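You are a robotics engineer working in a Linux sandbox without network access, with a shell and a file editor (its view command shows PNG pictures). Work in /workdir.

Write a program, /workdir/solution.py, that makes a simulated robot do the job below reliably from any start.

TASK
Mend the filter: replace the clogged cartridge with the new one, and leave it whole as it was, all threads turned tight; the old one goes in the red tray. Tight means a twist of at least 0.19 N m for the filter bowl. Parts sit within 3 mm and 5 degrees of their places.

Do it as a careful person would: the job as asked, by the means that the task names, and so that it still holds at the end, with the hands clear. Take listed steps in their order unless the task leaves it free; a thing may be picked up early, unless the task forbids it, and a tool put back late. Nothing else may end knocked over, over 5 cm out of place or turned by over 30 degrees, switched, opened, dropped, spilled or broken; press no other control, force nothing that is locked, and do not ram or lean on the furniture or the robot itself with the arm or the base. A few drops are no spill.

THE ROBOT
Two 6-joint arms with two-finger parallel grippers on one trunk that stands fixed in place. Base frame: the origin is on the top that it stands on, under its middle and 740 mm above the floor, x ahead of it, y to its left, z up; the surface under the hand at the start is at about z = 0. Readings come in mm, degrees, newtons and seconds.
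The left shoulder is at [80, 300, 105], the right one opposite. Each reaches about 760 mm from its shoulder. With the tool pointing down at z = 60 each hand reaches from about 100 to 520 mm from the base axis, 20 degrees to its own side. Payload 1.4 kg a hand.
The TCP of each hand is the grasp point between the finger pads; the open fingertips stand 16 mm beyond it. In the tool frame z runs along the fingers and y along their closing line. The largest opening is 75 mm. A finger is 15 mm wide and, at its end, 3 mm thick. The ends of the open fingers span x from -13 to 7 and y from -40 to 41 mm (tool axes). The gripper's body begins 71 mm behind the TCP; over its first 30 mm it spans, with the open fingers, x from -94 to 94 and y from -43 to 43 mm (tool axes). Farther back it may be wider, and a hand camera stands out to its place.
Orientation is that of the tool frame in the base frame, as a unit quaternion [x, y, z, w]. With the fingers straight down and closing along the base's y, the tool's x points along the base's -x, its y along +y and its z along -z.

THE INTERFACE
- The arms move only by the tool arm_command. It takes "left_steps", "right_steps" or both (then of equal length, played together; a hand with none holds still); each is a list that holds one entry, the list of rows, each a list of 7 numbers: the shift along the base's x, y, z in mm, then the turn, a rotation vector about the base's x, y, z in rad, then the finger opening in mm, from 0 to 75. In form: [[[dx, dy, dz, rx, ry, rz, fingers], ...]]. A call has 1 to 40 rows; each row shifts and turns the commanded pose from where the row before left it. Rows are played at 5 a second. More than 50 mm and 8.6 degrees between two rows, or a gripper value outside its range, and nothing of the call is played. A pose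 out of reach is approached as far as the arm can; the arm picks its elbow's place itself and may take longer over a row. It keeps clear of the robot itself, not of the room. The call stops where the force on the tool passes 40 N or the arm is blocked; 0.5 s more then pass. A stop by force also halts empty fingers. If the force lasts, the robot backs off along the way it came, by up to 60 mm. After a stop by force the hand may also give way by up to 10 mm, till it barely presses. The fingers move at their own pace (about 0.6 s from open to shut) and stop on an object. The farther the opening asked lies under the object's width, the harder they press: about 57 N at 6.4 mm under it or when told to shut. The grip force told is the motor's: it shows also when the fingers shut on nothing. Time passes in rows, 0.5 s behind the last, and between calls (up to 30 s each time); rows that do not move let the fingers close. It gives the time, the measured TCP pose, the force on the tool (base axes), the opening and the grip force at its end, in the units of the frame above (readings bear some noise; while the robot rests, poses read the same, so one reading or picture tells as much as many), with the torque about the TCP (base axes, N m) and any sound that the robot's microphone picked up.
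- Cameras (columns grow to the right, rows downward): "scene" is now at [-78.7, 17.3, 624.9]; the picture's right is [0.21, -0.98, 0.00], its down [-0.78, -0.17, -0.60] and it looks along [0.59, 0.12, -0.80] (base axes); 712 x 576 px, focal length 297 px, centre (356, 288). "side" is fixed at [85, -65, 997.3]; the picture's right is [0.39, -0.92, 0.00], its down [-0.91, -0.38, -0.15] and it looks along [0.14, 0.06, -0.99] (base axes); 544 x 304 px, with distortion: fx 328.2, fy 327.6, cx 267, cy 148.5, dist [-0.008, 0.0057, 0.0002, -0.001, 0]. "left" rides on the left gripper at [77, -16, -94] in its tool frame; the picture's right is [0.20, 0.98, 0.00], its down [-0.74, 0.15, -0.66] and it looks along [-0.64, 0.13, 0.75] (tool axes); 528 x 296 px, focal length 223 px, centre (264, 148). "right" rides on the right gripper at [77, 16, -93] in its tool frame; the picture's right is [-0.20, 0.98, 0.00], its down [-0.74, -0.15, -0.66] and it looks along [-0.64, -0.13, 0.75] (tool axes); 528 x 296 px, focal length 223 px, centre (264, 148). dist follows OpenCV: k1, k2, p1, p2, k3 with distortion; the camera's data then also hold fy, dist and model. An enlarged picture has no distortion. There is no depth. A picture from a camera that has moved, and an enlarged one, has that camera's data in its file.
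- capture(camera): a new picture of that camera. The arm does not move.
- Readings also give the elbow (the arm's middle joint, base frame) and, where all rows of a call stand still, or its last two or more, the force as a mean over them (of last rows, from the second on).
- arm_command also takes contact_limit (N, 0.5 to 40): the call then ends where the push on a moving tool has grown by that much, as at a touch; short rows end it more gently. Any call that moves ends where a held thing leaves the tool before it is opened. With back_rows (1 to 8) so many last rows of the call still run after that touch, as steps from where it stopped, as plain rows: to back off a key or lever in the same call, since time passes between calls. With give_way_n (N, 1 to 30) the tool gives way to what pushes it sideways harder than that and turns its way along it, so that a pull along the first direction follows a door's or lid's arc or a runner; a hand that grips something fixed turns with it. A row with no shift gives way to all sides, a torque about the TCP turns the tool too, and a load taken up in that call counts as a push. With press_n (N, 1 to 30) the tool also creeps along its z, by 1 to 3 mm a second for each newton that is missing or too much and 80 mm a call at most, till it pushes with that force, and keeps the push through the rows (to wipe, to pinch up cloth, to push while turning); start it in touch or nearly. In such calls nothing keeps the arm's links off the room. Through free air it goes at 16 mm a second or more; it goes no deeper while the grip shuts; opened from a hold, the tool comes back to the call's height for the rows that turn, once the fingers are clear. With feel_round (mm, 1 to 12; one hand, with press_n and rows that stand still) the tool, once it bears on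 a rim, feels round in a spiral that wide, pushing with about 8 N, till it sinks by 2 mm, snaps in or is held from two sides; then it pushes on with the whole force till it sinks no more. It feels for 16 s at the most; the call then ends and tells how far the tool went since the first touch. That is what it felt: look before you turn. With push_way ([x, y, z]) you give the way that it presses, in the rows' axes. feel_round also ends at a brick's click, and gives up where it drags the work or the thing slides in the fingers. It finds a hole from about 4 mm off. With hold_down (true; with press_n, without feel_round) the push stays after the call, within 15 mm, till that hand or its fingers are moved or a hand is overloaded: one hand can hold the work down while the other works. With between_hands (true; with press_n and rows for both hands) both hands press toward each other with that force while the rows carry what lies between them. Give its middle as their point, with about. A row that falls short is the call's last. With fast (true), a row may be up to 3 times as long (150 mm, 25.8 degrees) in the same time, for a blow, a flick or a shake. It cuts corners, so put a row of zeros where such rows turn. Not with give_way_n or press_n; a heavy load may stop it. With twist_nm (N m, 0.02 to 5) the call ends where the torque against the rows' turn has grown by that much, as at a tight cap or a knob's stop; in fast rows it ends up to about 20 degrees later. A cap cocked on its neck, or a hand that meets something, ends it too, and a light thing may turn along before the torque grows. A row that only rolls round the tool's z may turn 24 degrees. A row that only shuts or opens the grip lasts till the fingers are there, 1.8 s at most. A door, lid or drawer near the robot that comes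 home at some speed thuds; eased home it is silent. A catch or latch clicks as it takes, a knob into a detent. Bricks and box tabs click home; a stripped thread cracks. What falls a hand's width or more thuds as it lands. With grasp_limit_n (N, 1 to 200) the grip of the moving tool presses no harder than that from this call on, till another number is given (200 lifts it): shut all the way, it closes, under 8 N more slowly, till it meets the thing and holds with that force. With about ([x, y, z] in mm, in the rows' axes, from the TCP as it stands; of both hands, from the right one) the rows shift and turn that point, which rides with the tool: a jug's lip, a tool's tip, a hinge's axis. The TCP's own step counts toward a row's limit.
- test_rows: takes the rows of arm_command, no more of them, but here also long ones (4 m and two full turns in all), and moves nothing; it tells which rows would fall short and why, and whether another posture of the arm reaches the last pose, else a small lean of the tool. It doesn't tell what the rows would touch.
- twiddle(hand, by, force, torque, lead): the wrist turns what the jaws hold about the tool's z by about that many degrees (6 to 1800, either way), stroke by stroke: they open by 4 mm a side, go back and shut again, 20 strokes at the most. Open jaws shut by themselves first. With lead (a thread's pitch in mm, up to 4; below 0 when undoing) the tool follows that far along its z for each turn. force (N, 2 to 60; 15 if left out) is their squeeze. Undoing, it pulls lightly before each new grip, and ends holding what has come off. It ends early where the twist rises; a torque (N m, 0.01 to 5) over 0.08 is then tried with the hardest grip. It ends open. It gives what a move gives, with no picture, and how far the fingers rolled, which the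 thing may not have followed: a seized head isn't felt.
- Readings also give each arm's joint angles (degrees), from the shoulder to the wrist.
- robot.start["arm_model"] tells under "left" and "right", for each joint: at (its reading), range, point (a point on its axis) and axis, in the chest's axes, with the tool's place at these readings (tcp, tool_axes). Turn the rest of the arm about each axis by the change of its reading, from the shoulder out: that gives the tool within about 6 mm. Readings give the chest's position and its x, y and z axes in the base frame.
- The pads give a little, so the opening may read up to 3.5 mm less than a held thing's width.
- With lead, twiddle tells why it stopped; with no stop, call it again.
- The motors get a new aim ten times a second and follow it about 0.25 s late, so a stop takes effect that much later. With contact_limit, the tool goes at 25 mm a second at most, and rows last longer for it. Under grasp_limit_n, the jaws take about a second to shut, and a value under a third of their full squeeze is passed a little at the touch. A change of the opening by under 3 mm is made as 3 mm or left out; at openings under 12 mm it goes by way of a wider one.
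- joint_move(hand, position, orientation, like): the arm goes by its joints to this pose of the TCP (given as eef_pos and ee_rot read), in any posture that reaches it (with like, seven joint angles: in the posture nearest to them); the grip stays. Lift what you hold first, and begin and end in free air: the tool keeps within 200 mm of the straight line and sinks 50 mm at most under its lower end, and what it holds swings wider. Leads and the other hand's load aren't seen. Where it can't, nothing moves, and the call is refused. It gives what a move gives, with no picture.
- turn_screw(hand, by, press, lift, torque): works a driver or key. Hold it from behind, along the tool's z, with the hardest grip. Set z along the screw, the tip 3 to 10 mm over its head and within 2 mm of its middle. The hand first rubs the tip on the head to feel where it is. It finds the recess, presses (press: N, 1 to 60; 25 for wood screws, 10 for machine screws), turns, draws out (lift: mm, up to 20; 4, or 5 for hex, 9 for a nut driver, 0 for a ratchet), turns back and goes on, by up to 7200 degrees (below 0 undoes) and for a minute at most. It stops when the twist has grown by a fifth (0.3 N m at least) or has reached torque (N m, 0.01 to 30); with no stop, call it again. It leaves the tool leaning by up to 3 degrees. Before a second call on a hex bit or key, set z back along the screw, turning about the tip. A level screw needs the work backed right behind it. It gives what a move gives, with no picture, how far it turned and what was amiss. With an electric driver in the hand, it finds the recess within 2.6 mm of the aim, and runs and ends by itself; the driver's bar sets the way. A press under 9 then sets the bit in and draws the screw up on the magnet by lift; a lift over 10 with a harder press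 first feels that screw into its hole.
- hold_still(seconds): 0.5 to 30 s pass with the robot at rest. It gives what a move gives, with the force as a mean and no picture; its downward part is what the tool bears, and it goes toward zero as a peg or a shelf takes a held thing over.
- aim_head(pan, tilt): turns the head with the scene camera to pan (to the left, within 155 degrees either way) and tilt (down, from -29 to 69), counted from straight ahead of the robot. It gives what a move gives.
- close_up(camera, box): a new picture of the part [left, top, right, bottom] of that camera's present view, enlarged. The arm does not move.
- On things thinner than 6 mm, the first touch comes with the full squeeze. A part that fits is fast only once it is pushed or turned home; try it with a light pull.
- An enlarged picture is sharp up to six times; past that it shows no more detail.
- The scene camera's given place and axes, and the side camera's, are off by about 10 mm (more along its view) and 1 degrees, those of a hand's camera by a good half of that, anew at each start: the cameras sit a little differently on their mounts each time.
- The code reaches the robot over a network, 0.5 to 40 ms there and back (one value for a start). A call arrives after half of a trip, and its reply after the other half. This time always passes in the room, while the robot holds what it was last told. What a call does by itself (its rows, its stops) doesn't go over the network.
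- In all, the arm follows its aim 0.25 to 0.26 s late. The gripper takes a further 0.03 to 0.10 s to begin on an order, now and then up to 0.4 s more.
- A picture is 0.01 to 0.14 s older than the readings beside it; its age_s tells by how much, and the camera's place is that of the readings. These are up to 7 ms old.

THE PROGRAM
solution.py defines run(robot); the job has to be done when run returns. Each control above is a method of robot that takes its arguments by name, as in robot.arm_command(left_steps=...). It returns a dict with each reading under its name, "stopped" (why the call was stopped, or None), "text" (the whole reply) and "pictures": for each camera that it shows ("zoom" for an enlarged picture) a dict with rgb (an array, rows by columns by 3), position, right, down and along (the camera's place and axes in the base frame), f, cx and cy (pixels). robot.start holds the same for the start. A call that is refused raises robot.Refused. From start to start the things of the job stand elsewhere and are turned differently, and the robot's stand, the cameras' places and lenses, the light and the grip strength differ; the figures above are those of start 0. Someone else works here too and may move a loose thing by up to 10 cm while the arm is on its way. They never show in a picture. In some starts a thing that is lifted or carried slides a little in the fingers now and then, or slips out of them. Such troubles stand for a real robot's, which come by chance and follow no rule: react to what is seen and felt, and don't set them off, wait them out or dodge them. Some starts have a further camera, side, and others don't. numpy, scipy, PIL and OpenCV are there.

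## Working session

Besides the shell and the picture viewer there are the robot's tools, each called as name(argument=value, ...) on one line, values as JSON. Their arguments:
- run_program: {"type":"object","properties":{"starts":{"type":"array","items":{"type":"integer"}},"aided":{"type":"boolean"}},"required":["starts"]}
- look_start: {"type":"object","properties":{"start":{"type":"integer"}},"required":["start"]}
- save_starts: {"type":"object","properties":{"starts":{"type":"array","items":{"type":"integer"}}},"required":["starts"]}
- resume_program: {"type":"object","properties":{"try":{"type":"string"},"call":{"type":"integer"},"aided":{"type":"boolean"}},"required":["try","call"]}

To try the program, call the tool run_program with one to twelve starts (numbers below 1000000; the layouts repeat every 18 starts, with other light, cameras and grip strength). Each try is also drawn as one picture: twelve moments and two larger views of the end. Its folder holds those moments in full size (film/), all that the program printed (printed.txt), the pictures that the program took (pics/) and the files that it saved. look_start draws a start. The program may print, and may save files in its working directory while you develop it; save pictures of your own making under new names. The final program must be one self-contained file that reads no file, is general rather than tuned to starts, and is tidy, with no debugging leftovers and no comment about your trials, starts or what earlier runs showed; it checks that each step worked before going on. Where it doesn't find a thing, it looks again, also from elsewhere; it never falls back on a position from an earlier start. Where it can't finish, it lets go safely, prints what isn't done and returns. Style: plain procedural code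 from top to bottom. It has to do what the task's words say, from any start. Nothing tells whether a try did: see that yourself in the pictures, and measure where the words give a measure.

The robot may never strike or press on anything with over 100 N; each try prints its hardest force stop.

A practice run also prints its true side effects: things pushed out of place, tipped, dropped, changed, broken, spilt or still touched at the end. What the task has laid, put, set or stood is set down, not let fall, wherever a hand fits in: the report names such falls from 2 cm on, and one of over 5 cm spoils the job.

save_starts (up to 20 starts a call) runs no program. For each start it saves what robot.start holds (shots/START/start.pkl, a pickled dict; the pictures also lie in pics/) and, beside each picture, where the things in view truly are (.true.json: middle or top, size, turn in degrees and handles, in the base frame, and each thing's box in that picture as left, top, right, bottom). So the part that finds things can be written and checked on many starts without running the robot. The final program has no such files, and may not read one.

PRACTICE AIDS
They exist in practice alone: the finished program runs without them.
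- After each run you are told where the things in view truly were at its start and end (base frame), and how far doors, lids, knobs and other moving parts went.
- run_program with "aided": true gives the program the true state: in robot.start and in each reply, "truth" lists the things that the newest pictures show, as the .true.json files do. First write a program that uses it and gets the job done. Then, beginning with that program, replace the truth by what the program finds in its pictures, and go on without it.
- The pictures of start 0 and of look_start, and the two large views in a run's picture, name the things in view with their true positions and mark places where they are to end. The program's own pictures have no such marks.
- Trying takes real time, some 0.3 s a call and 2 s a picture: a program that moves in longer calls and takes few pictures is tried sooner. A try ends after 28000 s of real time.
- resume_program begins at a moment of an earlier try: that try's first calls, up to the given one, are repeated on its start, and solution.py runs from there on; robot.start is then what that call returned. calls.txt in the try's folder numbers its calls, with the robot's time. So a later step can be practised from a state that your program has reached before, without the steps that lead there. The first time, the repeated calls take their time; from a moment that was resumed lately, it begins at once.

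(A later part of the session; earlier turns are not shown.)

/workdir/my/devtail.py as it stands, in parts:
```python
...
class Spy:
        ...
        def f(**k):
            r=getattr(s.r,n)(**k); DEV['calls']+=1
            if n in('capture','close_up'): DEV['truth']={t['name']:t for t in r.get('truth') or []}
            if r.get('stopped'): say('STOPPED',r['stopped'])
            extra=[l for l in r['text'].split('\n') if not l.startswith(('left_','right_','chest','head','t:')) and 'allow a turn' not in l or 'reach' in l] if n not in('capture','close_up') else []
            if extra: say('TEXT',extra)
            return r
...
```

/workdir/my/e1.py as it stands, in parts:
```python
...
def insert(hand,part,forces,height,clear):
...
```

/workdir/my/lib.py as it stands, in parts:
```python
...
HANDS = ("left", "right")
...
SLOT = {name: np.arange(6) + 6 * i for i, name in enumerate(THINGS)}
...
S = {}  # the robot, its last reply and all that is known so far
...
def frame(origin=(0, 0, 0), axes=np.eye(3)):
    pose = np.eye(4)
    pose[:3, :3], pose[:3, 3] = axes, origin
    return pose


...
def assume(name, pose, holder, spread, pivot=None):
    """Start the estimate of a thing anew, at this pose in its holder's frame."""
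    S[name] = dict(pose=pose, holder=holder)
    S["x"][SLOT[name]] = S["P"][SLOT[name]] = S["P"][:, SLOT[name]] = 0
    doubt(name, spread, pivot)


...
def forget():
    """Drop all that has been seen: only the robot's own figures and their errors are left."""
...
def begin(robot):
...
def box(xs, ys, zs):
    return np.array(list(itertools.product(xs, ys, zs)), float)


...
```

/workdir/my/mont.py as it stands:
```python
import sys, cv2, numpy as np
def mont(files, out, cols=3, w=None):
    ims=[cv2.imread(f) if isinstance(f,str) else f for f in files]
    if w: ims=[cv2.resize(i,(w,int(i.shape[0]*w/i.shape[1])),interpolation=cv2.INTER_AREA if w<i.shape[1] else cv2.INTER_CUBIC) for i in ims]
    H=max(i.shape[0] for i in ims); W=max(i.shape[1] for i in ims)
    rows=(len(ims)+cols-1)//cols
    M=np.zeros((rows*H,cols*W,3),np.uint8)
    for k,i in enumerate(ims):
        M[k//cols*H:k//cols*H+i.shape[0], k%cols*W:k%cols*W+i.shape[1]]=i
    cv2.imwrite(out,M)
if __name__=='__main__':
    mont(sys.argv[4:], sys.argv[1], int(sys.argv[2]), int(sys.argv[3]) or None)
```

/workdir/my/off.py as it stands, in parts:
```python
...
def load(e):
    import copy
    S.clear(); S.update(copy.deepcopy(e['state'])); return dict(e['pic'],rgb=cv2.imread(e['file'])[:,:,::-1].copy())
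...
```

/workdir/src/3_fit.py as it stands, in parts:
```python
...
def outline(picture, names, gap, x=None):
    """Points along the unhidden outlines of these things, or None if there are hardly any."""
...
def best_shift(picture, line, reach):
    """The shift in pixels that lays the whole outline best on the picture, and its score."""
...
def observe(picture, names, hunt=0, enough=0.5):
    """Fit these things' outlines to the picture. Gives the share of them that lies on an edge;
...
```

```bash
cd /workdir; cat my/devtail.py my/build.py my/sub.py my/sum.py; cat my/dry.py; cat my/off.py my/v.py; ls my; ls runs | tail -30
```

```text
import pickle, time, traceback, os
np.set_printoptions(precision=1, suppress=True, linewidth=200)
DEV = dict(out=None, calls=0, pics=[], truth={}, depth=0, states={})
TRUE = {'bowl':'filter bowl','cap':'centring cap','old':'clogged cartridge','new':'new cartridge','head':'filter head','tray':'red tray'}
def say(*a):
    print(f"[{DEV['calls']} {S['reply']['t'] if S else 0}]", ' '*DEV['depth'], *a, file=DEV['out'], flush=True)
def snapshot():
    import copy
    d={k:copy.deepcopy(v) for k,v in S.items() if k not in('robot','views','reply')}
    d['reply']={k:v for k,v in S['reply'].items() if k not in('pictures','truth','arm_model')}
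    d['views']={k:{a:(b if a!='rgb' else np.zeros(b.shape[:2]+(0,),np.uint8)) for a,b in v.items() if a!='cues'} for k,v in S['views'].items()}
    return d
class Spy:
    def __init__(s, r): s.r=r; s.start=r.start; s.Refused=r.Refused
    def __getattr__(s, n):
        def f(**k):
            r=getattr(s.r,n)(**k); DEV['calls']+=1
            if n in('capture','close_up'): DEV['truth']={t['name']:t for t in r.get('truth') or []}
            if r.get('stopped'): say('STOPPED',r['stopped'])
            extra=[l for l in r['text'].split('\n') if not l.startswith(('left_','right_','chest','head','t:')) and 'allow a turn' not in l or 'reach' in l] if n not in('capture','close_up') else []
            if extra: say('TEXT',extra)
            return r
        return f
def true_rel(part):
    t,h=DEV['truth'].get(TRUE[part]),DEV['truth'].get('filter head') or DEV.get('head')
    if h: DEV['head']=h
    if not t or not h: return None
    return np.array(t['centre'])-np.array(h['centre'])*(1,1,0),t['tilt'],t['yaw']
def est_rel(part):
    T=place(part); H=place('head'); yaw=np.degrees(np.arctan2(H[1,0],H[0,0]))
    return turn(UP,-yaw)@(carry(T,(0,0,SIZE[part][1]/2))-H[:3,3]),np.degrees(np.arccos(np.clip(T[2,2],-1,1)))
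def compare(part):
    t=true_rel(part); e=est_rel(part)
    return f'{part}: est {e[0]} tilt {e[1]:.1f}'+(f' ERR {e[0]-t[0]} true tilt {t[1]}' if t else '')
def show(hand,tag=''):
    r=S['reply']; a=S[hand]; G=true_pose(hand,a['goal']); N=place(hand)
    say(tag,hand,'at',N[:3,3],'off',N[:3,3]-G[:3,3],turn_between(N,G),'F',r[hand+'_contact_force'],'T',r[hand+'_wrist_torque'],'w',r[hand+'_grip_width'],r[hand+'_gripper_force'],'q',a['joints'].round(0))
_observe,_take=observe,take_picture
def take_picture(camera,points=None):
    p=_take(camera,points); p['n']=DEV['calls']
    DEV['pics'].append(dict(n=DEV['calls'],pic={k:v for k,v in p.items() if k!='rgb'},state=snapshot(),truth=DEV['truth'],stack=[f.name for f in traceback.extract_stack() if f.name!='g'][-5:-1]))
    return p
def observe(picture,names,*a,**k):
    cam=picture['camera']; h=cam.split()[0]; ref=h if h in HANDS else cam
    b=inverse(place('head'))@place(ref) if 'head' in S else None; t=time.time()
    r=_observe(picture,names,*a,**k)
    d='' if b is None else ((inverse(place('head'))@place(ref))[:3,3]-b[:3,3],turn_between(inverse(place('head'))@place(ref),b))
    say('observe',picture.get('n'),h,names,f'share {r:.2f}',*d,*[compare(p) for p in names if p in PARTS])
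    return r
def traced(name):
    f=globals()[name]
    def g(*a,**k):
        say('>',name,*[x for x in a if isinstance(x,(str,int,float))]); 
        if DEV['depth']<2: DEV['states'][DEV['calls'],name]=snapshot()
        DEV['depth']+=1
        try: return f(*a,**k)
        except Trouble as e:
            say('TROUBLE',e); raise
        finally: DEV['depth']-=1
    globals()[name]=g
def shown(name):
    f=globals()[name]
    def g(hand,*a,**k):
        n=DEV['calls']; r=f(hand,*a,**k); show(hand,f"{name}({DEV['calls']-n})"); return r
    globals()[name]=g
for _n in ('find_filter','find_tray','calibrate','pick','park','set_down','unscrew','split','insert','screw_down','rest','fetch','locate','stand_up','remove_bowl','remove_cap','discard_old','fit_part','take_stock','give_up','final_check','search','meet','pull_apart','survey'):
    if _n in globals(): traced(_n)
for _n in ('reach','press','set_fingers'): shown(_n)
_run=run
def run(robot):
    DEV['out']=open('log.txt','w'); t=time.time()
    try:
        if 'RESUME' in globals():
            import base64,zlib
            S.clear(); S.update(pickle.loads(zlib.decompress(base64.b64decode(RESUME)))); S['robot']=Spy(robot); DEV['calls']=RESUME_CALL
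            resumed()
        else: _run(Spy(robot))
    except Exception:
        say(traceback.format_exc()); print(traceback.format_exc()[-300:])
    say('real',time.time()-t,'cpu',time.process_time())
    pickle.dump(dict(pics=DEV['pics'],states=DEV['states']),open('dev.pkl','wb'))
import sys,glob,pickle,zlib,base64
s=''.join(open(f).read() for f in sorted(glob.glob('/workdir/src/[0-9]*.py')))
a=sys.argv[1:]
if a and a[0]=='final': open('/workdir/solution.py','w').write(s); sys.exit()
open('/workdir/my/lib.py','w').write(s)
if a and a[0]!='-': s+=open(a[0]).read()
if len(a)>1:
    st=pickle.load(open(a[1]+'/dev.pkl','rb'))['states']; k=[k for k in st if k[0]==int(a[2])][0]
    s+=f"\nRESUME={base64.b64encode(zlib.compress(pickle.dumps(st[k])))!r}\nRESUME_CALL={k[0]}\n"
open('/workdir/solution.py','w').write(s+open('/workdir/my/devtail.py').read())
def sub(p, *pairs):
    p='/workdir/'+p
    s=open(p).read()
    for a,b in pairs:
        assert s.count(a)==1,(p,a,s.count(a))
        s=s.replace(a,b)
    open(p,'w').write(s)
import sys,glob,re
for d in sorted(glob.glob(f'/workdir/runs/{sys.argv[1]}*'),key=lambda d:int(d.split('start')[1])):
    L=open(d+'/log.txt').read().split('\n'); out=[]; cur=None; last=None
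    for l in L:
        m=re.match(r'\[(\d+) ([\d.]+)\]',l)
        if not m:
            if l.strip(): out.append('!'+l.strip()[:80])
            continue
        n=int(m[1])
        if '> fit_part' in l: cur=l.split()[4]; out.append(f'{n}:{cur}'); 
        elif re.search(r'> (screw_down|take_stock|stand_up|unscrew|remove_cap)',l):
            out.append(f'{n}:'+l.split()[3]); cur=cur if 'stand_up' in l else None
        elif cur and re.search(r"observe \d+ \w+ \['head', 'board'\]",l): out[-1]+='.'
        elif 'TROUBLE' in l and l.split('TROUBLE')[1]!=last: last=l.split('TROUBLE')[1]; out.append(f'\n     {n} <<{last[:75]}>>')
        elif 'STOPPED' in l and 'torque grew' not in l and 'held thing' not in l: out.append(f'\n     {n} STOP {l[-140:-50]}')
        if 'TROUBLE' not in l: last=None
    s=int(d.split('start')[1]); print(s,f'(L{s%18})',' '.join(out))
from t8 import *
import sys,traceback
g=fit.__globals__
class Dry(R):
    class Refused(Exception): pass
    def __init__(s,st):
        s.start=st; s.r={k:v for k,v in st.items()}; s.t=0; s.calls=0; s.low=99; s.pose={}; s.turned=0
    def reply(s): return dict(s.r,stopped=s.stop,text='',t=s.t)
    def hold_still(s,seconds): s.stop=None; return s.reply()
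    def arm_command(s,**k):
        s.calls+=1; s.stop=None
        for h in HANDS:
            rows=k.get(h+'_steps')
            if not rows: continue
            P=s.pose.get(h,read_pose(h)); q=S[h]['joints']; rows=rows[0]; assert len(rows)<=40
            for r in rows:
                assert np.linalg.norm(r[:3])<=50 and np.linalg.norm(r[3:6])<=.15,r
                P=frame(P[:3,3]+r[:3],turn_by(np.degrees(r[3:6]))@P[:3,:3]); q=solve(h,P,q)
            s.t+=len(rows)*.2+.5; s.pose[h]=P; s.r[h+'_eef_pos']=P[:3,3]; s.r[h+'_ee_rot']=Rotation.from_matrix(P[:3,:3]).as_quat(); s.r[h+'_joint angles']=list(np.insert(q,2,0))
            w=rows[-1][6]
            if w==0 and s.r[h+'_grip_width']>0 and s.r.get(h+'open',1):
                c=carry(true_pose(h,q),PINCH*UP); d={p:min(np.linalg.norm(carry(place(p),z*UP)-c) for z in np.linspace(3,SIZE[p][1]-3,30))-(3 if p=='bowl' else 0) for p in PARTS if p in S}
                if d['bowl']<5: d['bowl']=-9
                p=min(d,key=d.get); s.r[h+'_grip_width']=2*SIZE[p][0]-1 if d[p]<8 else 0; s.r[h+'open']=0
            elif w: s.r[h+'_grip_width']=w; s.r[h+'open']=1
            if 'twist_nm' in k:
                s.turned+=1
                if s.turned>7: s.stop='twist'; s.r[h+'_wrist_torque']=[0,0,.5]; S['bowl']['pose'][2,3]=57
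        return s.reply()
real={k:g[k] for k in ('fit','observe','search','take_picture','plan_grip','set_down','plan_meeting','find_filter')}
def dry(n,verbose=False,setup=None):
    d=f'shots/{n}'; st=pickle.load(open(d+'/start.pkl','rb')); T={t['name']:t for t in json.load(open(d+'/pics/000_scene.true.json'))['things']}
    g.update(real); r=Dry(st); out=[]
    def ff():
        real['find_filter'](); find_tray('scene'); H=place('head'); tn=T['new cartridge']
        c=np.array(tn['centre'])-np.array(T['filter head']['centre'])*(1,1,0)+H[:3,3]
        assume('new',inverse(place('board'))@frame(c,np.eye(3) if tn['tilt']<45 else turn((0,1,0),90))@frame(-35*UP),'board',[1]*6)
        g.update(fit=lambda *a,**k:not(a[1]=='old' and a[-1]==0.6),observe=lambda *a,**k:1,search=lambda n:None,take_picture=lambda *a:None,find_filter=lambda:True); return True
    def pg(*a):
        h,hd,l=real['plan_grip'](*a); out.append(f'{a[0]}:{h[0]}{hd-bearing(h,place(a[0])[:3,3]):.0f}/{l}'); return h,hd,l
    def sd(p,h,spot): out.append(f'->{p}{spot[:2].astype(int).tolist()}'); return real['set_down'](p,h,spot)
    def pm(h,e):
        m,i=real['plan_meeting'](h,e); E=m@inverse(place(h))@e; out.append(f'meet{joints_for(h,m).astype(int).tolist()}{joints_for(other(h),E@i).astype(int).tolist()}{E[:3,2].round(1)}{ease(h,m):.0f},{ease(other(h),E@i):.0f}'); return m,i
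    g.update(find_filter=ff,plan_grip=pg,set_down=sd,plan_meeting=pm,print=lambda *a:out.append(str(a[0])))
    t=time.time()
    try: run(r)
    except Exception: out.append(traceback.format_exc()[-600:])
    return f'{n}: '+' '.join(out)+f' calls {r.calls} t {r.t:.0f} cpu {time.time()-t:.0f}'
if __name__=='__main__':
    from multiprocessing import Pool
    for l in Pool(4).imap(dry,[int(a) for a in sys.argv[1:]] or range(18)): print(l)
import sys,pickle,glob,json,time,os
sys.path.insert(0,'/workdir/my')
exec(open('/workdir/my/lib.py').read())
from mont import mont
np.set_printoptions(precision=1,suppress=True,linewidth=200)
def draw(pic,names,scale=1.5,gap=2,im=None):
    if im is None: im=cv2.resize(np.ascontiguousarray(pic['rgb'][:,:,::-1]),None,fx=scale,fy=scale,interpolation=cv2.INTER_CUBIC)
    line=outline(pic,names,gap)
    if line:
        off,tr=edge_offsets(pic,line,2)
        for p,o,t in zip(line['pixel'],off,tr):
            cv2.circle(im,tuple(int(v) for v in ((p+.5)*scale-.5)*8),8,(0,255,0) if t>.3 and abs(o)<1.3 else (255,0,255),-1,cv2.LINE_AA,3)
    return im
def pics(d):
    out=pickle.load(open(d+'/dev.pkl','rb'))['pics']; files=sorted(glob.glob(d+'/pics/*.png'))
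    files=[f for f in files if not os.path.basename(f).startswith('000_')]
    files.sort(key=lambda f:int(os.path.basename(f).split('_')[0]))
    for e,f in zip(out,files[-len(out):]): e['file']=f; e['dir']=d
    return out
def load(e):
    import copy
    S.clear(); S.update(copy.deepcopy(e['state'])); return dict(e['pic'],rgb=cv2.imread(e['file'])[:,:,::-1].copy())
def est_rel(part):
    T=place(part); H=place('head'); yaw=np.degrees(np.arctan2(H[1,0],H[0,0]))
    return turn(UP,-yaw)@(carry(T,(0,0,SIZE[part][1]/2))-H[:3,3]),np.degrees(np.arccos(np.clip(T[2,2],-1,1)))
from off import *
d=sorted(glob.glob(f'/workdir/runs/{sys.argv[1]}*'))[0]; E={e['n']:e for e in pics(d)}; ims=[]
for a in sys.argv[3:]:
    n,*names=a.split(':'); p=load(E[int(n)]); names=[k for k in names if k]
    im=draw(p,names,600/p['rgb'].shape[1]) if names else cv2.resize(p['rgb'][:,:,::-1],None,fx=600/p['rgb'].shape[1],fy=600/p['rgb'].shape[1],interpolation=cv2.INTER_AREA)
    if im.shape[0]>400: im=im[(im.shape[0]-400)//2:][:400].copy()
    cv2.putText(im,n,(5,20),0,.6,(0,0,255),2); ims.append(im)
mont(ims,'/workdir/my/m.png',int(sys.argv[2]))
a_core.py
b_fit.py
base0.py
build.py
cam.py
dev.py
devtail.py
dry.py
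e1.py
e2.py
e20.py
e21.py
e30.py
e31.py
e32.py
e33.py
e34.py
kin.py
last.sh
lib.py
m.png
m1.png
mont.py
off.py
p1.py
p2.py
selfgeo.pkl
sub.py
sum.py
t1.py
t10.py
t2.py
t20.py
t21.py
t22.py
t23.py
t24.py
t25.py
t26.py
t3.py
t30.py
t31.py
t32.py
t33.py
t34.py
t35.py
t4.py
t40.py
t41.py
t42.py
t43.py
t44.py
t5.py
t50.py
t51.py
t52.py
t53.py
t6.py
t7.py
t8.py
t9.py
v.py
views.pkl
020_start2
021_start2
022_start11
023_start0
024_start4
025_start5
026_start5
027_start5
028_start5
029_start5
030_start5
031_start2
032_start13
032_start2
032_start5
032_start7
032_start8
032_start9
033_start108
033_start109
033_start111
033_start112
033_start114
033_start118
033_start119
033_start120
033_start122
033_start123
033_start124
033_start125
```

```bash
cd /workdir; cp -r src src_v4; python3 my/sum.py 033; head -30 runs/033_start108/log.txt | cut -c1-220; cd my; python3 v.py 033_start108 2 5 5:left
```

```text
108 (L0) 
     5 << the fingers were not seen>> 
     8 << the fingers were not seen>> 
     11 << the fingers were not seen>> 
     14 << the fingers were not seen>> 
     17 << the fingers were not seen>> 
     20 << the fingers were not seen>> 
     23 << the fingers were not seen>> 
     26 << the fingers were not seen>> 
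     29 << the fingers were not seen>> 
     32 << the fingers were not seen>> 
     35 << the fingers were not seen>> 
     38 << the fingers were not seen>> 
     41 << the fingers were not seen>> 
     44 << the fingers were not seen>>
109 (L1) 27:unscrew 
     176 << the bowl does not come loose>> 176:take_stock 181:unscrew 
     350 << the bowl does not come loose>> 350:take_stock 355:unscrew 
     411 STOP ht hand): the force on the tool passed its limit at 104 N (the readings are from after the 
     414 << the bowl did not stay where it was set>> 414:take_stock 
     451 << the bowl was not found>> 451:take_stock 
     487 << the bowl was not found>> 487:take_stock 
     523 << the bowl was not found>> 523:take_stock 
     559 << the bowl was not found>> 559:take_stock 
     595 << the bowl was not found>> 595:take_stock 
     631 << the bowl was not found>> 631:take_stock 
     667 << the bowl was not found>> 667:take_stock 
     703 << the bowl was not found>> 703:take_stock 
     739 << the bowl was not found>> 739:take_stock 
     775 << the bowl was not found>> 775:take_stock 
     811 << the bowl was not found>>
111 (L3) 27:unscrew 115:remove_cap 177:new 177:stand_up. 
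     200 << the other hand does not see the new cartridge>> 200:take_stock 222:new 222:stand_up....... 296:cap... 331:bowl... 365:screw_down 429:take_stock
112 (L4) 27:unscrew 125:remove_cap 193:new... 224:cap... 266:bowl. 
     270 << the bowl is not where it was>> 270:take_stock 280:bowl. 
     294 << stopped in row 5 (right hand): the held thing left the tool; the commanded>> 294:take_stock 
     296 << the bowl slipped out of the fingers>> 296:take_stock 307:bowl... 340:screw_down 404:take_stock
114 (L6) 33:unscrew 128:remove_cap 191:new... 218:cap....... 299:bowl...... 358:screw_down 425:take_stock
118 (L10) 27:unscrew 121:remove_cap 182:new... 208:cap... 243:bowl... 273:screw_down 335:take_stock
119 (L11) 27:unscrew 124:remove_cap 
     162 << stopped in row 13 (left hand): the held thing left the tool; the commanded>> 162:take_stock 
     191 << the old cartridge is out of reach>> 191:take_stock 
     197 << the old cartridge is out of reach>> 197:take_stock 
     203 << the old cartridge is out of reach>> 203:take_stock 
     209 << the old cartridge is out of reach>> 209:take_stock 
     215 << the old cartridge is out of reach>> 215:take_stock 
     221 << the old cartridge is out of reach>> 221:take_stock 
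     227 << the old cartridge is out of reach>> 227:take_stock 
     233 << the old cartridge is out of reach>> 233:take_stock 
     239 << the old cartridge is out of reach>> 239:take_stock 
     245 << the old cartridge is out of reach>> 245:take_stock 
     251 << the old cartridge is out of reach>> 251:take_stock 
     257 << the old cartridge is out of reach>> 257:take_stock 
     263 << the old cartridge is out of reach>>
120 (L12) 33:unscrew 136:remove_cap 198:new... 226:cap....... 300:bowl.... 338:screw_down 401:take_stock
122 (L14) 27:unscrew 120:remove_cap 188:new... 216:cap... 254:bowl. 
     268 << stopped in row 4 (right hand): the held thing left the tool; the commanded>> 268:take_stock 
     271 << the bowl slipped out of the fingers>> 271:take_stock 282:bowl.... 320:screw_down 397:take_stock
123 (L15) 29:unscrew 121:remove_cap 182:new....... 242:cap.... 288:bowl... 317:screw_down 377:take_stock
124 (L16) 27:unscrew 133:remove_cap 194:new... 223:cap... 267:bowl. 
     271 << the bowl is not where it was>> 271:take_stock 281:cap......... 
     378 << the cap does not go in>> 378:take_stock 
     384 STOP ght hand): the force on the tool passed its limit at 43 N (the readings are from after the 
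     384 << stopped in row 1 (right hand): the force on the tool passed its limit at 4>> 384:take_stock 
     385 << there is no free spot for the cap>> 385:take_stock 
     386 << there is no free spot for the cap>> 386:take_stock 
     387 << there is no free spot for the cap>> 387:take_stock 
     388 << there is no free spot for the cap>> 388:take_stock 
     389 << there is no free spot for the cap>> 389:take_stock 
     390 << there is no free spot for the cap>> 390:take_stock 
     391 << there is no free spot for the cap>> 391:take_stock 
     391 << there is no free spot for the cap>> 391:take_stock 
     391 << there is no free spot for the cap>> 391:take_stock 
     391 << there is no free spot for the cap>> 391:take_stock 
     391 << there is no free spot for the cap>> 
     391 << there is no free spot for the cap>> 
     392 STOP ht hand): the force on the tool changed by as much as was asked; the commanded pose now li
125 (L17) 27:unscrew 128:remove_cap 197:new... 230:cap... 269:bowl... 300:screw_down 369:take_stock
[0 0.0]  > survey
[0 0.0]   > find_filter
[1 0.0]    observe 1 scene ['head', 'board'] share 0.99 [-18.5   0.1   2. ] [ 0.2 -0.  -0.3]
[2 0.0]    observe 2 scene ['head', 'board'] share 0.97 [-2.1  2.5  0.2] [-0.1 -0.1 -0.1]
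[2 0.0]   > rest left
[3 2.8]   > rest right
[4 4.8]   > calibrate left
[5 4.8]    observe 5 left ['left'] share 0.44 [0. 0. 0.] [0. 0. 0.]
[5 4.8]    TROUBLE the fingers were not seen
[5 4.8]   TROUBLE the fingers were not seen
[5 4.8]  > survey
[5 4.8]   > find_filter
[6 4.8]    observe 6 scene ['head', 'board'] share 1.00 [-18.4   0.5   3.1] [ 0.2  0.  -0.3]
[7 4.8]    observe 7 scene ['head', 'board'] share 0.97 [-2.   2.5 -0.4] [-0.1 -0.2 -0.1]
[7 4.8]   > rest left
[7 4.8]   > rest right
[7 4.8]   > calibrate left
[8 4.8]    observe 8 left ['left'] share 0.47 [0. 0. 0.] [0. 0. 0.]
[8 4.8]    TROUBLE the fingers were not seen
[8 4.8]   TROUBLE the fingers were not seen
[8 4.8]  > survey
[8 4.8]   > find_filter
[9 4.8]    observe 9 scene ['head', 'board'] share 1.00 [-18.2   0.5   3.3] [ 0.2  0.  -0.3]
[10 4.8]    observe 10 scene ['head', 'board'] share 0.97 [-2.   2.6 -0.6] [-0.1 -0.2 -0.1]
[10 4.8]   > rest left
[10 4.8]   > rest right
[10 4.8]   > calibrate left
[11 4.8]    observe 11 left ['left'] share 0.45 [0. 0. 0.] [0. 0. 0.]
[11 4.8]    TROUBLE the fingers were not seen
[11 4.8]   TROUBLE the fingers were not seen
```

View /workdir/my/m.png

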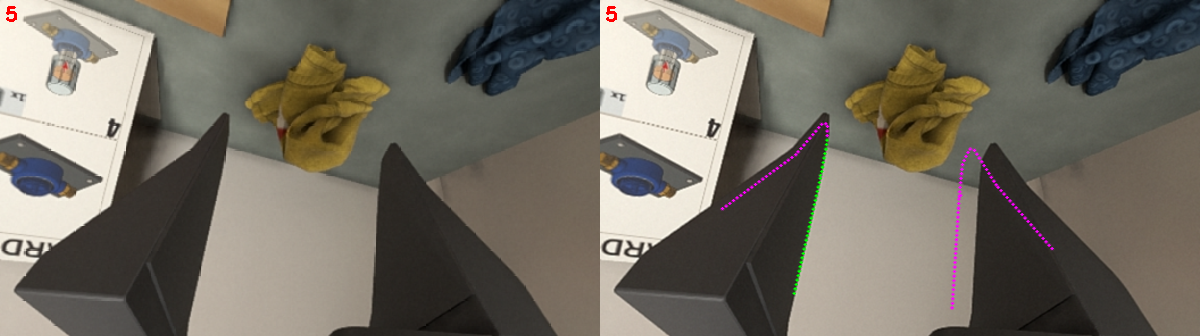

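```bash
cd /workdir; ls shots | tr '\n' ' '; cat my/t8.py; cat > my/t60.py <<'EOF'
from off import *
import itertools
class R: pass
def fingers(hand,pic):
    cam=hand+" camera"; spread=[6,5,6,.5,.5,.5]
    def score(shift):
        assume(cam,frame(shift)@S[hand]['mount'],hand,spread)
        return best_shift(pic,outline(pic,[hand],4),16)[1]
    best=max(box((0,),(-10,-5,0,5,10),(-14,-7,0,7,14)),key=score)
    score(best)
    return observe(pic,[hand],hunt=16),best
for d in sorted(glob.glob('/workdir/shots/*'),key=lambda d:int(d.split('/')[-1])):
    r=R(); r.start=pickle.load(open(d+'/start.pkl','rb')); o=[]
    for h in HANDS:
        begin(r); forget()
        pic=dict(r.start['pictures'][h],camera=h+' camera')
        s0=observe(pic,[h],hunt=14); e0=S['x'][SLOT[h+' camera']].copy()
        forget(); t=time.time(); s1,b=fingers(h,pic); e1=S['x'][SLOT[h+' camera']].copy(); e1[:3]+=b
        o.append(f'{s0:.2f} {e0[:3]} | {s1:.2f} {e1}')
    print(d.split('/')[-1],*o)
EOF
cd my; python3 t60.py
```

```text
0 1 10 1001 11 12 123456 13 14 15 16 17 18 19 2 20 2002 21 3 3003 31 39 4 4004 49 5 5005 57 6 60006 654321 67 7 70007 8 80008 9 900009 from off import *
class R:
    def __init__(s,st): s.start=st
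    def capture(s,camera): return dict(pictures={camera:dict(s.start['pictures'][camera])})
    def close_up(s,camera,box):
        p=dict(s.start['pictures'][camera]); k=p['rgb'].shape[1]/(box[2]-box[0]); H,W=p['rgb'].shape[:2]
        p['rgb']=cv2.warpAffine(p['rgb'],np.array([[k,0,(.5-box[0])*k-.5],[0,k,(.5-box[1])*k-.5]]),(W,H),flags=cv2.INTER_CUBIC); p['f']*=k; p['cx']=(p['cx']-box[0])*k; p['cy']=(p['cy']-box[1])*k
        return dict(pictures=dict(zoom=p))
if __name__=='__main__':
  for d in sorted(glob.glob('shots/*')):
    st=pickle.load(open(d+'/start.pkl','rb')); T={t['name']:t for t in json.load(open(d+'/pics/000_scene.true.json'))['things']}
    begin(R(st)); t=time.time()
    try:
        find_filter(); find_tray(); H=place('head')
        f=[round(observe(dict(S["first"][hand], camera=hand + " camera"), [hand], hunt=14),2) for hand in HANDS]
        print(d,(H[:3,3]-T['filter head']['centre'])[:2],round(np.degrees(np.arctan2(H[1,0],H[0,0])),1),(inverse(H)@place('tray'))[:2,3],*f,round(time.time()-t,1))
    except Trouble as e: print(d,e)
0 0.95 [ 5.5 -2.6 -6.2] | 0.95 [ 5.4 -3.1 -6.3 -0.4  0.1  0.1] 0.90 [ 5.   1.3 -0.5] | 0.91 [ 4.9  1.5 -0.6 -0.1 -0.2 -0. ]
1 0.87 [-1.3 -3.7 -2.6] | 0.87 [-1.3 -3.6 -2.7  0.3  0.   0.1] 0.85 [-4.9 -2.1  7.4] | 0.84 [-4.8 -2.2  7.6 -0.  -0.1 -0. ]
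2 0.92 [-4.8  2.6  3.3] | 0.92 [-4.8  3.1  3.4 -0.1 -0.2  0.3] 0.85 [-1.6 -1.1 -0.2] | 0.85 [-1.6 -1.3 -0.2  0.5  0.  -0.5]
3 0.94 [-1.4  1.5 -2.9] | 0.94 [-1.4  1.7 -3.   0.4 -0.  -0.1] 0.50 [ 1.  -7.  -0.7] | 0.99 [ -4.8 -10.9   8.    0.1   0.2  -0.1]
4 0.92 [ 0.1 -0.7  6.9] | 0.92 [ 0.2 -0.7  7.1  0.2 -0.3 -0. ] 0.68 [3.5 2.1 1.8] | 0.69 [ 3.5  2.   1.6 -0.1  0.2  0.1]
5 0.90 [-3.7  3.3 -0. ] | 0.90 [-3.7  3.5 -0.1  0.2 -0.2 -0. ] 0.88 [-3.8  1.4  1.1] | 0.88 [-3.8  1.4  1.1 -0.  -0.  -0. ]
6 0.93 [ 3.9  1.4 -1.4] | 0.93 [ 3.9  1.5 -1.6  0.2 -0.   0.1] 0.91 [-3.  -8.   0.6] | 0.90 [-3.  -8.5  0.5  0.3 -0.1 -0.2]
7 0.94 [ 7.9  5.9 -1.1] | 0.94 [ 7.9  5.9 -1.3  0.   0.  -0.2] 0.99 [-6.8  0.4  9.2] | 0.99 [-6.7  0.3  9.4 -0.2  0.2 -0. ]
8 0.93 [-9.2  1.2 12.1] | 0.93 [-9.1  1.4 12.3  0.5 -0.1 -0.2] 0.65 [ 7.1  3.8 -3.1] | 0.65 [ 7.   3.7 -3.3 -0.1  0.  -0. ]
9 0.92 [-5.2  3.3  0.5] | 0.92 [-5.2  3.7  0.5  0.1  0.   0.1] 0.84 [-1.8  5.6  9.3] | 0.84 [-1.8  5.9  9.6  0.2  0.1 -0.1]
10 0.96 [-4.2 -0.6  2.1] | 0.96 [-4.1 -0.4  2.1  0.3  0.1 -0.1] 0.77 [-2.2 -2.3  6.7] | 0.78 [-2.2 -2.5  6.8  0.3  0.1 -0.4]
11 0.97 [1.3 2.7 3. ] | 0.97 [1.3 2.9 3.  0.5 0.1 0. ] 0.97 [-3.8  3.4  6.8] | 0.97 [-3.7  3.5  6.9 -0.  -0.1 -0.2]
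12 0.99 [1.4 0.8 4.4] | 0.99 [ 1.4  0.8  4.5  0.3  0.  -0.1] 0.92 [ 0.2 -2.1 -5.4] | 0.90 [ 0.2 -2.  -5.7 -0.1  0.1  0. ]
13 0.96 [ 1.7 -2.3  4.1] | 0.96 [ 1.7 -2.5  4.1 -0.3 -0.   0.1] 0.86 [-5.8 -4.   9.8] | 0.87 [-5.7 -4.2 10.   0.4  0.  -0.3]
14 0.98 [ 4.9 -0.4 -5.3] | 0.97 [ 4.9 -0.4 -5.5 -0.1 -0.2  0.1] 0.93 [ 6.3  7.2 -4.2] | 0.92 [ 6.1  7.6 -4.3 -0.2  0.   0.1]
15 0.91 [ 0.5 -1.6 -4.1] | 0.91 [ 0.5 -1.6 -4.2 -0.2 -0.3  0.1] 0.85 [ 0.2  0.9 -1.1] | 0.85 [ 0.2  1.2 -1.1  0.4  0.   0. ]
16 0.98 [ 6.2 -3.3 -1.7] | 0.98 [ 6.1 -3.5 -1.8 -0.1  0.2  0. ] 0.90 [-4.3  2.3  0.4] | 0.88 [-4.3  2.3  0.5  0.1 -0.3 -0. ]
17 0.89 [ 2.4 -2.2 -4.4] | 0.89 [ 2.3 -2.2 -4.6  0.3 -0.   0.1] 0.92 [-8.8  1.8 13.1] | 0.92 [-8.7  1.7 13.2 -0.4 -0.1 -0.3]
18 0.93 [-1.4 -1.8 -4.5] | 0.93 [-1.4 -1.8 -4.7 -0.  -0.2  0.1] 0.88 [-4.4 -6.5 -1. ] | 0.89 [-4.3 -6.9 -1.   0.1  0.1 -0.2]
19 0.87 [-2.9 -2.9  7.7] | 0.88 [-2.9 -2.9  7.8  0.1  0.2  0.2] 0.90 [1.5 0.4 1.5] | 0.90 [ 1.5  0.4  1.5  0.   0.1 -0.1]
20 0.90 [-5.3 -0.7  8.4] | 0.90 [-5.2 -0.6  8.6  0.1 -0.   0.3] 0.89 [ 3.5  7.7 -1.8] | 0.90 [ 3.4  8.1 -1.9  0.2  0.1 -0.1]
21 0.90 [-12.5  -3.8   8.6] | 0.90 [-12.6  -4.2   8.6  -0.1   0.5   0.3] 0.94 [-1.7 -4.5 -1.8] | 0.95 [-1.6 -4.7 -1.9 -0.  -0.1 -0.1]
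31 0.95 [ 2.1  0.7 -1.4] | 0.96 [ 2.   0.7 -1.6 -0.1  0.1 -0. ] 0.80 [-6.1  0.8  9.9] | 0.80 [-6.   0.7 10.2  0.2 -0.1  0.2]
39 0.92 [-6.6  4.   5.3] | 0.92 [-6.5  4.4  5.3  0.3 -0.3  0.1] 0.89 [-4.2 -2.   7.6] | 0.89 [-4.1 -2.2  7.7 -0.3 -0.   0. ]
49 0.99 [-1.8  2.2  7.6] | 0.99 [-1.7  2.4  7.7  0.1  0.1  0.3] 0.78 [ 1.2 -2.9  2.3] | 0.78 [ 1.2 -2.9  2.3 -0.   0.1  0. ]
57 0.92 [ 4.9  3.4 -4.1] | 0.93 [ 4.9  3.4 -4.2 -0.   0.   0.1] 0.91 [-4.2 -5.3  9.4] | 0.91 [-4.1 -5.6  9.6 -0.2  0.   0.1]
67 0.97 [-0.6  1.2  4. ] | 0.97 [-0.5  1.2  4.1 -0.1  0.   0.1] 0.90 [10.8 -1.1 -4.1] | 0.90 [10.7 -0.9 -4.2  0.4 -0.1 -0.1]
1001 0.96 [-1.7 -2.5  0.6] | 0.96 [-1.7 -2.5  0.6  0.  -0.1  0.1] 0.86 [-2.8 -1.3  6.2] | 0.86 [-2.8 -1.3  6.3  0.2  0.1 -0.2]
2002 0.91 [-0.9  1.2 -1.6] | 0.92 [-0.9  1.5 -1.8  0.1 -0.   0. ] 0.77 [ 1.5  2.1 -3.5] | 0.77 [ 1.5  2.1 -3.7  0.2  0.1 -0. ]
3003 0.91 [  5.    1.3 -11.5] | 0.91 [  5.    1.3 -11.9  -0.2   0.1   0.1] 0.87 [-3.6  2.5  6.6] | 0.88 [-3.6  2.5  6.7  0.1 -0.1  0. ]
4004 0.97 [ 7.1 -2.4 -8.9] | 0.97 [ 7.  -2.6 -9.1 -0.   0.1 -0.1] 0.72 [-3.5  1.7 -7.3] | 0.72 [-3.6  1.6 -7.5  0.2  0.1 -0.2]
5005 0.86 [ 3.5 -3.1  0.6] | 0.86 [ 3.5 -3.3  0.7  0.4  0.1 -0.1] 0.87 [-2.9 -3.1  3.2] | 0.87 [-2.9 -3.3  3.3 -0.1 -0.2 -0.2]
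60006 0.99 [-0.7  5.4  0.8] | 0.99 [-0.6  5.8  0.8 -0.2 -0.1  0.2] 0.92 [-1.1  2.2  1. ] | 0.92 [-1.2  2.4  1.1  0.3  0.2 -0.1]
70007 0.95 [10.1 -5.3 -6.8] | 0.95 [10.  -5.8 -7.   0.2 -0.  -0.2] 0.84 [-5.8  4.5 10.6] | 0.84 [-5.8  4.6 10.8 -0.4 -0.3  0.2]
80008 0.93 [-4.4  5.2 10.8] | 0.93 [-4.3  5.3 10.9 -0.   0.2 -0. ] 0.97 [12.6  1.5 -8.6] | 0.97 [12.4  2.  -9.  -0.2  0.   0.3]
123456 0.98 [ 3.9 10.4  3.5] | 0.98 [ 4.  10.8  3.4  0.1  0.1 -0. ] 0.84 [ 0.4 -0.6 -0.5] | 0.84 [ 0.4 -0.6 -0.5 -0.4 -0.   0.3]
654321 0.93 [ 0.9 -2.3  1.2] | 0.93 [ 0.8 -2.5  1.2  0.   0.1  0.2] 0.95 [ 3.1  0.4 -6.6] | 0.95 [ 3.   0.7 -6.8 -0.3  0.1  0.2]
900009 0.91 [ 2.2 -0.1 -2.6] | 0.91 [ 2.1 -0.  -2.8 -0.1 -0.1  0. ] 0.86 [-1.5  6.2 -2.8] | 0.86 [-1.6  6.4 -2.8  0.1 -0.1  0.1]
```

```bash
cd /workdir; python3 - <<'EOF'
import json
for s in (0,1,7,10,11,14):
    T=json.load(open(f'shots/{s}/pics/000_scene.true.json'))['things']
    h=[t for t in T if t['name']=='filter head'][0]['centre']
    print(s,[(t['name'],[round(a-b) for a,b in zip(t.get('centre') or t.get('top'),(h[0],h[1],0))],t.get('size'),t.get('yaw')) for t in T if t['name'] not in('filter head','filter bowl','centring cap','clogged cartridge','new cartridge')])
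EOF
ls runs/033_start119 runs/033_start119/film; python3 - <<'EOF'
import cv2,glob,sys
sys.path.insert(0,'/workdir/my')
from mont import mont
fs=sorted(glob.glob('/workdir/runs/033_start119/pics/*scene*.png')+glob.glob('/workdir/runs/033_start119/pics/*zoom*.png'),key=lambda f:int(f.split('/')[-1].split('_')[0]))
print(fs[-8:])
ims=[cv2.imread(f'/workdir/shots/{s}/pics/000_scene.png') for s in (11,14)]
mont(ims,'/workdir/my/m.png',2)
EOF
```

```text
0 [('scrap tray', [10, 205, 16], [124.0, 124.0], -90.0), ('teal t-shirt', [139, -408, 29], None, None), ('red tray', [10, 205, 27], [130.0, 130.0, 30.0], -90.0), ('yellow t-shirt', [226, 456, 35], None, None), ('filter leaflet', [317, 15, 133], [420.0, 193.0, 265.0], -89.0), ('filter parts board', [45, 0, 12], [600.0, 260.0, 24.0], -90.0)]
1 [('scrap tray', [10, 205, 16], [124.0, 124.0], -90.0), ('teal t-shirt', [139, -408, 29], None, None), ('red tray', [10, 205, 27], [130.0, 130.0, 30.0], -90.0), ('yellow t-shirt', [226, 456, 35], None, None), ('filter parts board', [45, 0, 12], [600.0, 260.0, 24.0], -90.0), ('filter leaflet', [320, 16, 133], [420.0, 193.0, 265.0], -87.0)]
7 [('scrap tray', [10, 205, 16], [124.0, 124.0], -90.0), ('teal t-shirt', [139, -408, 29], None, None), ('red tray', [10, 205, 27], [130.0, 130.0, 30.0], -90.0), ('yellow t-shirt', [226, 456, 35], None, None), ('filter parts board', [45, 0, 12], [600.0, 260.0, 24.0], -90.0), ('filter leaflet', [317, -7, 133], [420.0, 193.0, 265.0], -89.0)]
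10 [('scrap tray', [10, 205, 16], [124.0, 124.0], -90.0), ('yellow t-shirt', [226, 456, 35], None, None), ('teal t-shirt', [139, -408, 29], None, None), ('filter parts board', [45, 0, 12], [600.0, 260.0, 24.0], -90.0), ('red tray', [10, 205, 27], [130.0, 130.0, 30.0], -90.0), ('filter leaflet', [315, 6, 133], [420.0, 193.0, 265.0], -92.0)]
11 [('scrap tray', [10, 205, 16], [124.0, 124.0], -90.0), ('teal t-shirt', [139, -408, 29], None, None), ('red tray', [10, 205, 27], [130.0, 130.0, 30.0], -90.0), ('yellow t-shirt', [226, 456, 35], None, None), ('filter parts board', [45, 0, 12], [600.0, 260.0, 24.0], -90.0), ('filter leaflet', [320, -7, 133], [420.0, 193.0, 265.0], -92.0)]
14 [('scrap tray', [10, 205, 16], [124.0, 124.0], -90.0), ('teal t-shirt', [139, -408, 29], None, None), ('red tray', [10, 205, 27], [130.0, 130.0, 30.0], -90.0), ('yellow t-shirt', [226, 456, 35], None, None), ('filter parts board', [45, 0, 12], [600.0, 260.0, 24.0], -90.0), ('filter leaflet', [326, 20, 133], [420.0, 193.0, 265.0], -92.0)]
runs/033_start119:
calls.txt
dev.pkl
film
film.png
log.txt
pics
printed.txt
solution.py

runs/033_start119/film:
00_0s.png
01_19s.png
02_39s.png
03_68s.png
04_98s.png
05_130s.png
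06_163s.png
07_208s.png
08_255s.png
09_261s.png
10_265s.png
11_269s.png
['/workdir/runs/033_start119/pics/286_zoom.png', '/workdir/runs/033_start119/pics/287_zoom.png', '/workdir/runs/033_start119/pics/288_zoom.png', '/workdir/runs/033_start119/pics/289_scene.png', '/workdir/runs/033_start119/pics/290_zoom.png', '/workdir/runs/033_start119/pics/291_zoom.png', '/workdir/runs/033_start119/pics/292_zoom.png', '/workdir/runs/033_start119/pics/293_zoom.png']
```

View /workdir/my/m.png

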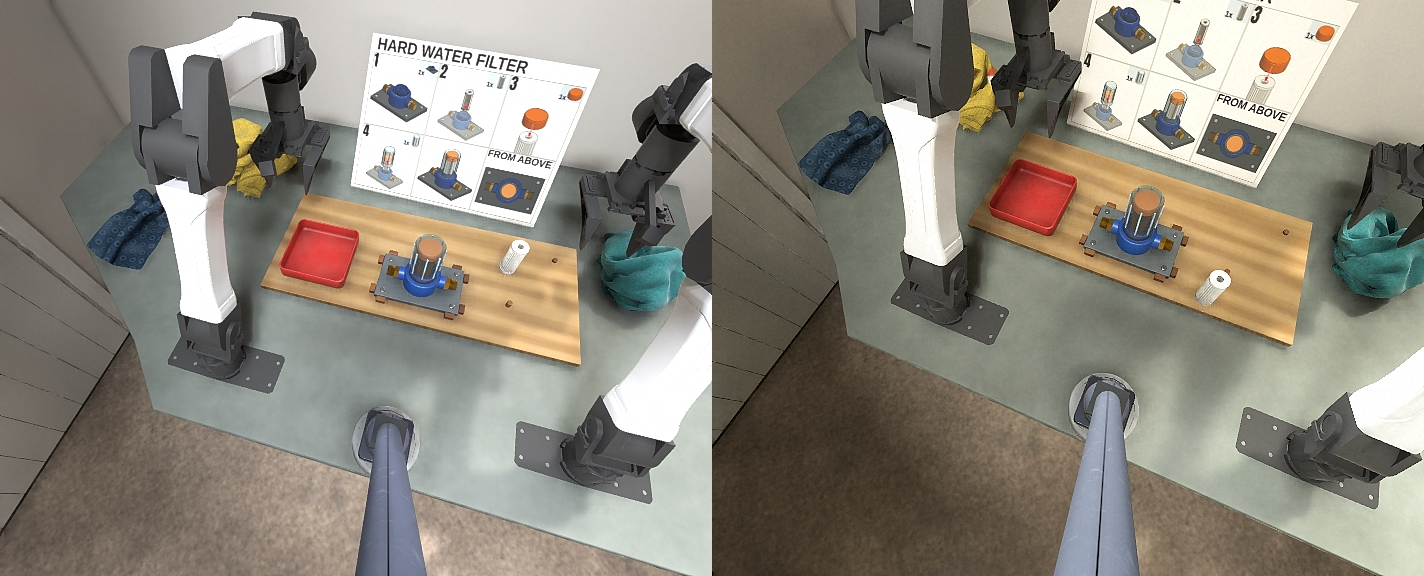

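```bash
cd /workdir; cat my/t53.py; awk -F'[][ ]' '$2>=190 && $2<=242' runs/033_start123/log.txt | cut -c1-200 | grep -v "> rest" | head -50
```

```text
from off import *
TR={'bowl':'filter bowl','cap':'centring cap','new':'new cartridge'}
np.set_printoptions(precision=1,suppress=True)
A={k:[] for k in TR}
for d in sorted(glob.glob('/workdir/runs/03[23]*')+glob.glob('/workdir/runs/019*')):
    P=pics(d); res={k:[] for k in TR}; k0=pickle.load(open(d+'/dev.pkl','rb'))
    for i,e in enumerate(P[:-1]):
        if e['stack'][-2:]!=['fit_part','look_in_hand'] or P[i-1]['stack'][-2:]!=['fit_part','look']: continue
        st=e['state']; part=[p for p in TR if st[p]['holder'] in HANDS]
        if not part: continue
        part=part[0]; p=load(e); hand=st[part]['holder']; fit.__globals__['take_picture']=lambda *a:p
        if TR[part] not in e['truth'] or 'filter head' not in e['truth']: continue
        look_in_hand(hand,part)
        T=e['truth']; t=np.array(T[TR[part]]['centre'])-np.array(T['filter head']['centre'])*(1,1,0)
        err=est_rel(part)[0]-t; b=bearing(hand,place('head')[:3,3])
        res[part].append(np.r_[turn(UP,-b)@err,est_rel(part)[1],T[TR[part]]['tilt']])
    print(d[14:],*[f"| {k} n{len(v)} {np.mean(v,0) if v else ''}" for k,v in res.items()])
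    for k,v in res.items():
        if v: A[k].append(np.mean(v,0))
for k,v in A.items(): print(k,np.mean(v,0),np.std(v,0))
[193 261.8]    reach(4) right at [381.2 -95.9  72.4] off [0.6 0.2 0.5] [ 0.1  0.  -0.1] F [0.2, -0.3, -0.7] T [0.02, 0.0, 0.0] w 57.9 0.0 q [34. 25. 85. 58. 92. -4.]
[194 264.1]    set_fingers(1) right at [380.8 -96.1  73.2] off [0.2 0.  1.2] [-0.1 -0.1  0.1] F [0.8, 0.1, -0.9] T [-0.04, -0.02, 0.03] w 31.1 25.7 q [34. 25. 84. 58. 93. -4.]
[196 265.0]   observe 196 right ['new'] share 0.88 [-0.  0.  0.] [ 0.  0. -0.] new: est [87.6  6.8 74.6] tilt 0.8 ERR [-0.4  0.8  0.6] true tilt 1
[196 265.0]   observe 196 right ['new'] share 0.88 [-0.1 -0.   0.1] [ 0. -0. -0.] new: est [87.7  6.9 74.5] tilt 0.9 ERR [-0.3  0.9  0.5] true tilt 1
[198 267.2]   observe 198 right ['head', 'board'] share 1.00 [-0.  -0.9 -0.4] [-0.2 -0.  -0.2]
[199 267.2]   observe 199 right ['new'] share 0.90 [-0. -0.  0.] [ 0.  0. -0.] new: est [  1.    1.3 118.1] tilt 0.1 ERR [-0.  -0.7  1.1] true tilt 0
[199 267.2]   observe 199 right ['new'] share 0.90 [-0. -0.  0.] [ 0.  0. -0.] new: est [  1.    1.3 118.1] tilt 0.1 ERR [-0.  -0.7  1.1] true tilt 0
[202 269.9]   reach(3) right at [ 292.  -101.   136.3] off [ 0.1  0.6 -0.7] [-0.1  0.1 -0. ] F [0.0, -1.4, -0.4] T [-0.01, 0.02, 0.0] w 31.1 25.4 q [43.  8. 92. 67. 93. -4.]
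[205 271.8]   observe 205 right ['head', 'board'] share 0.96 [-0.9  0.6 -0.3] [-0.   0.1  0.1]
[206 271.8]   observe 206 right ['new'] share 0.91 [-0. -0.  0.] [-0.  0.  0.] new: est [ -0.2   0.4 120.1] tilt 0.1 ERR [-0.2 -1.6  0.1] true tilt 1
[206 271.8]   observe 206 right ['new'] share 0.91 [-0. -0.  0.] [-0.  0.  0.] new: est [ -0.2   0.4 120.1] tilt 0.1 ERR [-0.2 -1.6  0.1] true tilt 1
[211 275.9]   reach(5) right at [ 292.1 -102.   136.4] off [-0.  -0.2 -0.6] [0.  0.1 0.1] F [-0.1, 0.4, -0.8] T [0.03, -0.06, -0.03] w 31.1 26.0 q [42.  8. 93. 67. 92. -4.]
[214 277.8]   observe 214 right ['head', 'board'] share 0.99 [-0.1  0.6  0.5] [ 0.1 -0.1  0.1]
[215 277.8]   observe 215 right ['new'] share 0.92 [-0. -0.  0.] [-0. -0.  0.] new: est [ -0.9   0.2 121. ] tilt 0.6 ERR [ 0.1 -0.8  1. ] true tilt 1
[215 277.8]   observe 215 right ['new'] share 0.92 [-0. -0.  0.] [-0. -0.  0.] new: est [ -0.9   0.2 121. ] tilt 0.6 ERR [ 0.1 -0.8  1. ] true tilt 1
[220 281.9]   reach(5) right at [ 295.2 -102.1  136.2] off [ 1.  -0.2 -0.7] [-0.1  0.  -0. ] F [0.1, -0.3, 0.0] T [-0.01, -0.02, -0.02] w 31.1 25.8 q [42.  8. 92. 67. 93. -4.]
[223 283.9]   observe 223 right ['head', 'board'] share 0.99 [-0.6  0.  -0.5] [-0.1  0.1  0.1]
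[224 283.9]   observe 224 right ['new'] share 0.89 [-0. -0.  0.] [-0.  0.  0.] new: est [  1.6  -1.6 117.8] tilt 1.2 ERR [-1.4 -1.6 -0.2] true tilt 1
[224 283.9]   observe 224 right ['new'] share 0.90 [-0.  -0.   0.1] [ 0. -0.  0.] new: est [  1.7  -1.5 117.7] tilt 1.3 ERR [-1.3 -1.5 -0.3] true tilt 1
[226 285.9]   reach(2) right at [290.6 -99.7 136.8] off [-0.4  0.3 -0.1] [ 0.3 -0.1  0.2] F [1.7, 0.5, 1.0] T [-0.03, 0.01, 0.01] w 31.1 25.8 q [43.  6. 94. 65. 92. -3.]
[229 287.8]   observe 229 right ['head', 'board'] share 1.00 [ 1.  -0.5  0.3] [ 0.  -0.1 -0.1]
[230 287.8]   observe 230 right ['new'] share 0.88 [-0. -0.  0.] [-0.  0.  0.] new: est [ -2.2   1.8 119.9] tilt 0.9 ERR [-0.2 -0.2  0.9] true tilt 1
[230 287.8]   observe 230 right ['new'] share 0.88 [-0. -0.  0.] [-0.  0.  0.] new: est [ -2.2   1.8 119.9] tilt 0.9 ERR [-0.2 -0.2  0.9] true tilt 1
[232 289.9]   reach(2) right at [ 290.8 -104.   136.3] off [-0.2  0.1 -0.3] [0.2 0.  0.2] F [-1.7, -0.8, -2.1] T [-0.02, -0.04, -0.05] w 31.1 25.6 q [42.  4. 97. 63. 92. -4.]
[235 292.5]   press(1) right at [ 291.1 -104.   117.1] off [0.2 0.  0.5] [ 0.2 -0.   0. ] F [-0.5, 0.8, 2.9] T [0.01, 0.08, 0.01] w 31.1 25.6 q [ 42.   4. 101.  58.  92.  -4.]
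[236 293.4]   press(1) right at [ 290.2 -103.8  116.7] off [-0.7  0.3  0.1] [0.2 0.  0.3] F [0.1, -0.1, 5.8] T [-0.01, 0.05, 0.01] w 31.1 25.7 q [ 42.   4. 101.  58.  92.  -4.]
[237 294.6]   press(1) right at [ 289.2 -103.   116.1] off [-1.8  1.1 -0.5] [0.3 0.2 0.4] F [1.0, 0.1, 10.6] T [-0.1, 0.12, -0.01] w 31.1 26.0 q [ 42.   4. 101.  58.  92.  -4.]
[238 296.1]   press(1) right at [ 290.  -103.2  117.3] off [-0.9  0.9  0.7] [ 0.4 -0.3  0.4] F [1.1, 1.2, 3.3] T [-0.08, 0.08, 0.04] w 31.1 25.8 q [ 42.   4. 101.  58.  92.  -4.]
[239 297.2]   set_fingers(1) right at [ 289.8 -104.   115.9] off [-1.1  0.  -0.7] [0.1 0.2 0.3] F [0.3, -0.4, 0.2] T [0.05, 0.01, -0.01] w 58.1 0.2 q [ 42.   4. 101.  58.  92.  -4.]
[241 298.6]   observe 241 right ['head', 'board'] share 0.99 [-0.6  0.7  0. ] [-0.   0.   0.2]
[242 298.6]   observe 242 right ['new'] share 0.88 [ 0.1  0.1 -0.1] [-0.  0.  0.] new: est [-0.4 -0.7 91.4] tilt 0.8 ERR [ 0.6 -0.7  0.4] true tilt 0
[242 298.6]   observe 242 right ['new'] share 0.89 [0.1 0.1 0. ] [-0.  0. -0.] new: est [-0.5 -0.8 91.6] tilt 0.8 ERR [ 0.5 -0.8  0.6] true tilt 0
[242 298.6]   observe 242 right ['new'] share 0.43 [ 0.2  0.2 -0.1] [ 0. -0.  0.] new: est [-0.5 -0.7 98.8] tilt 0.2 ERR [ 0.5 -0.7  7.8] true tilt 0
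[242 298.6]  > fit_part cap 118
[242 298.6]   > pick cap 30
```

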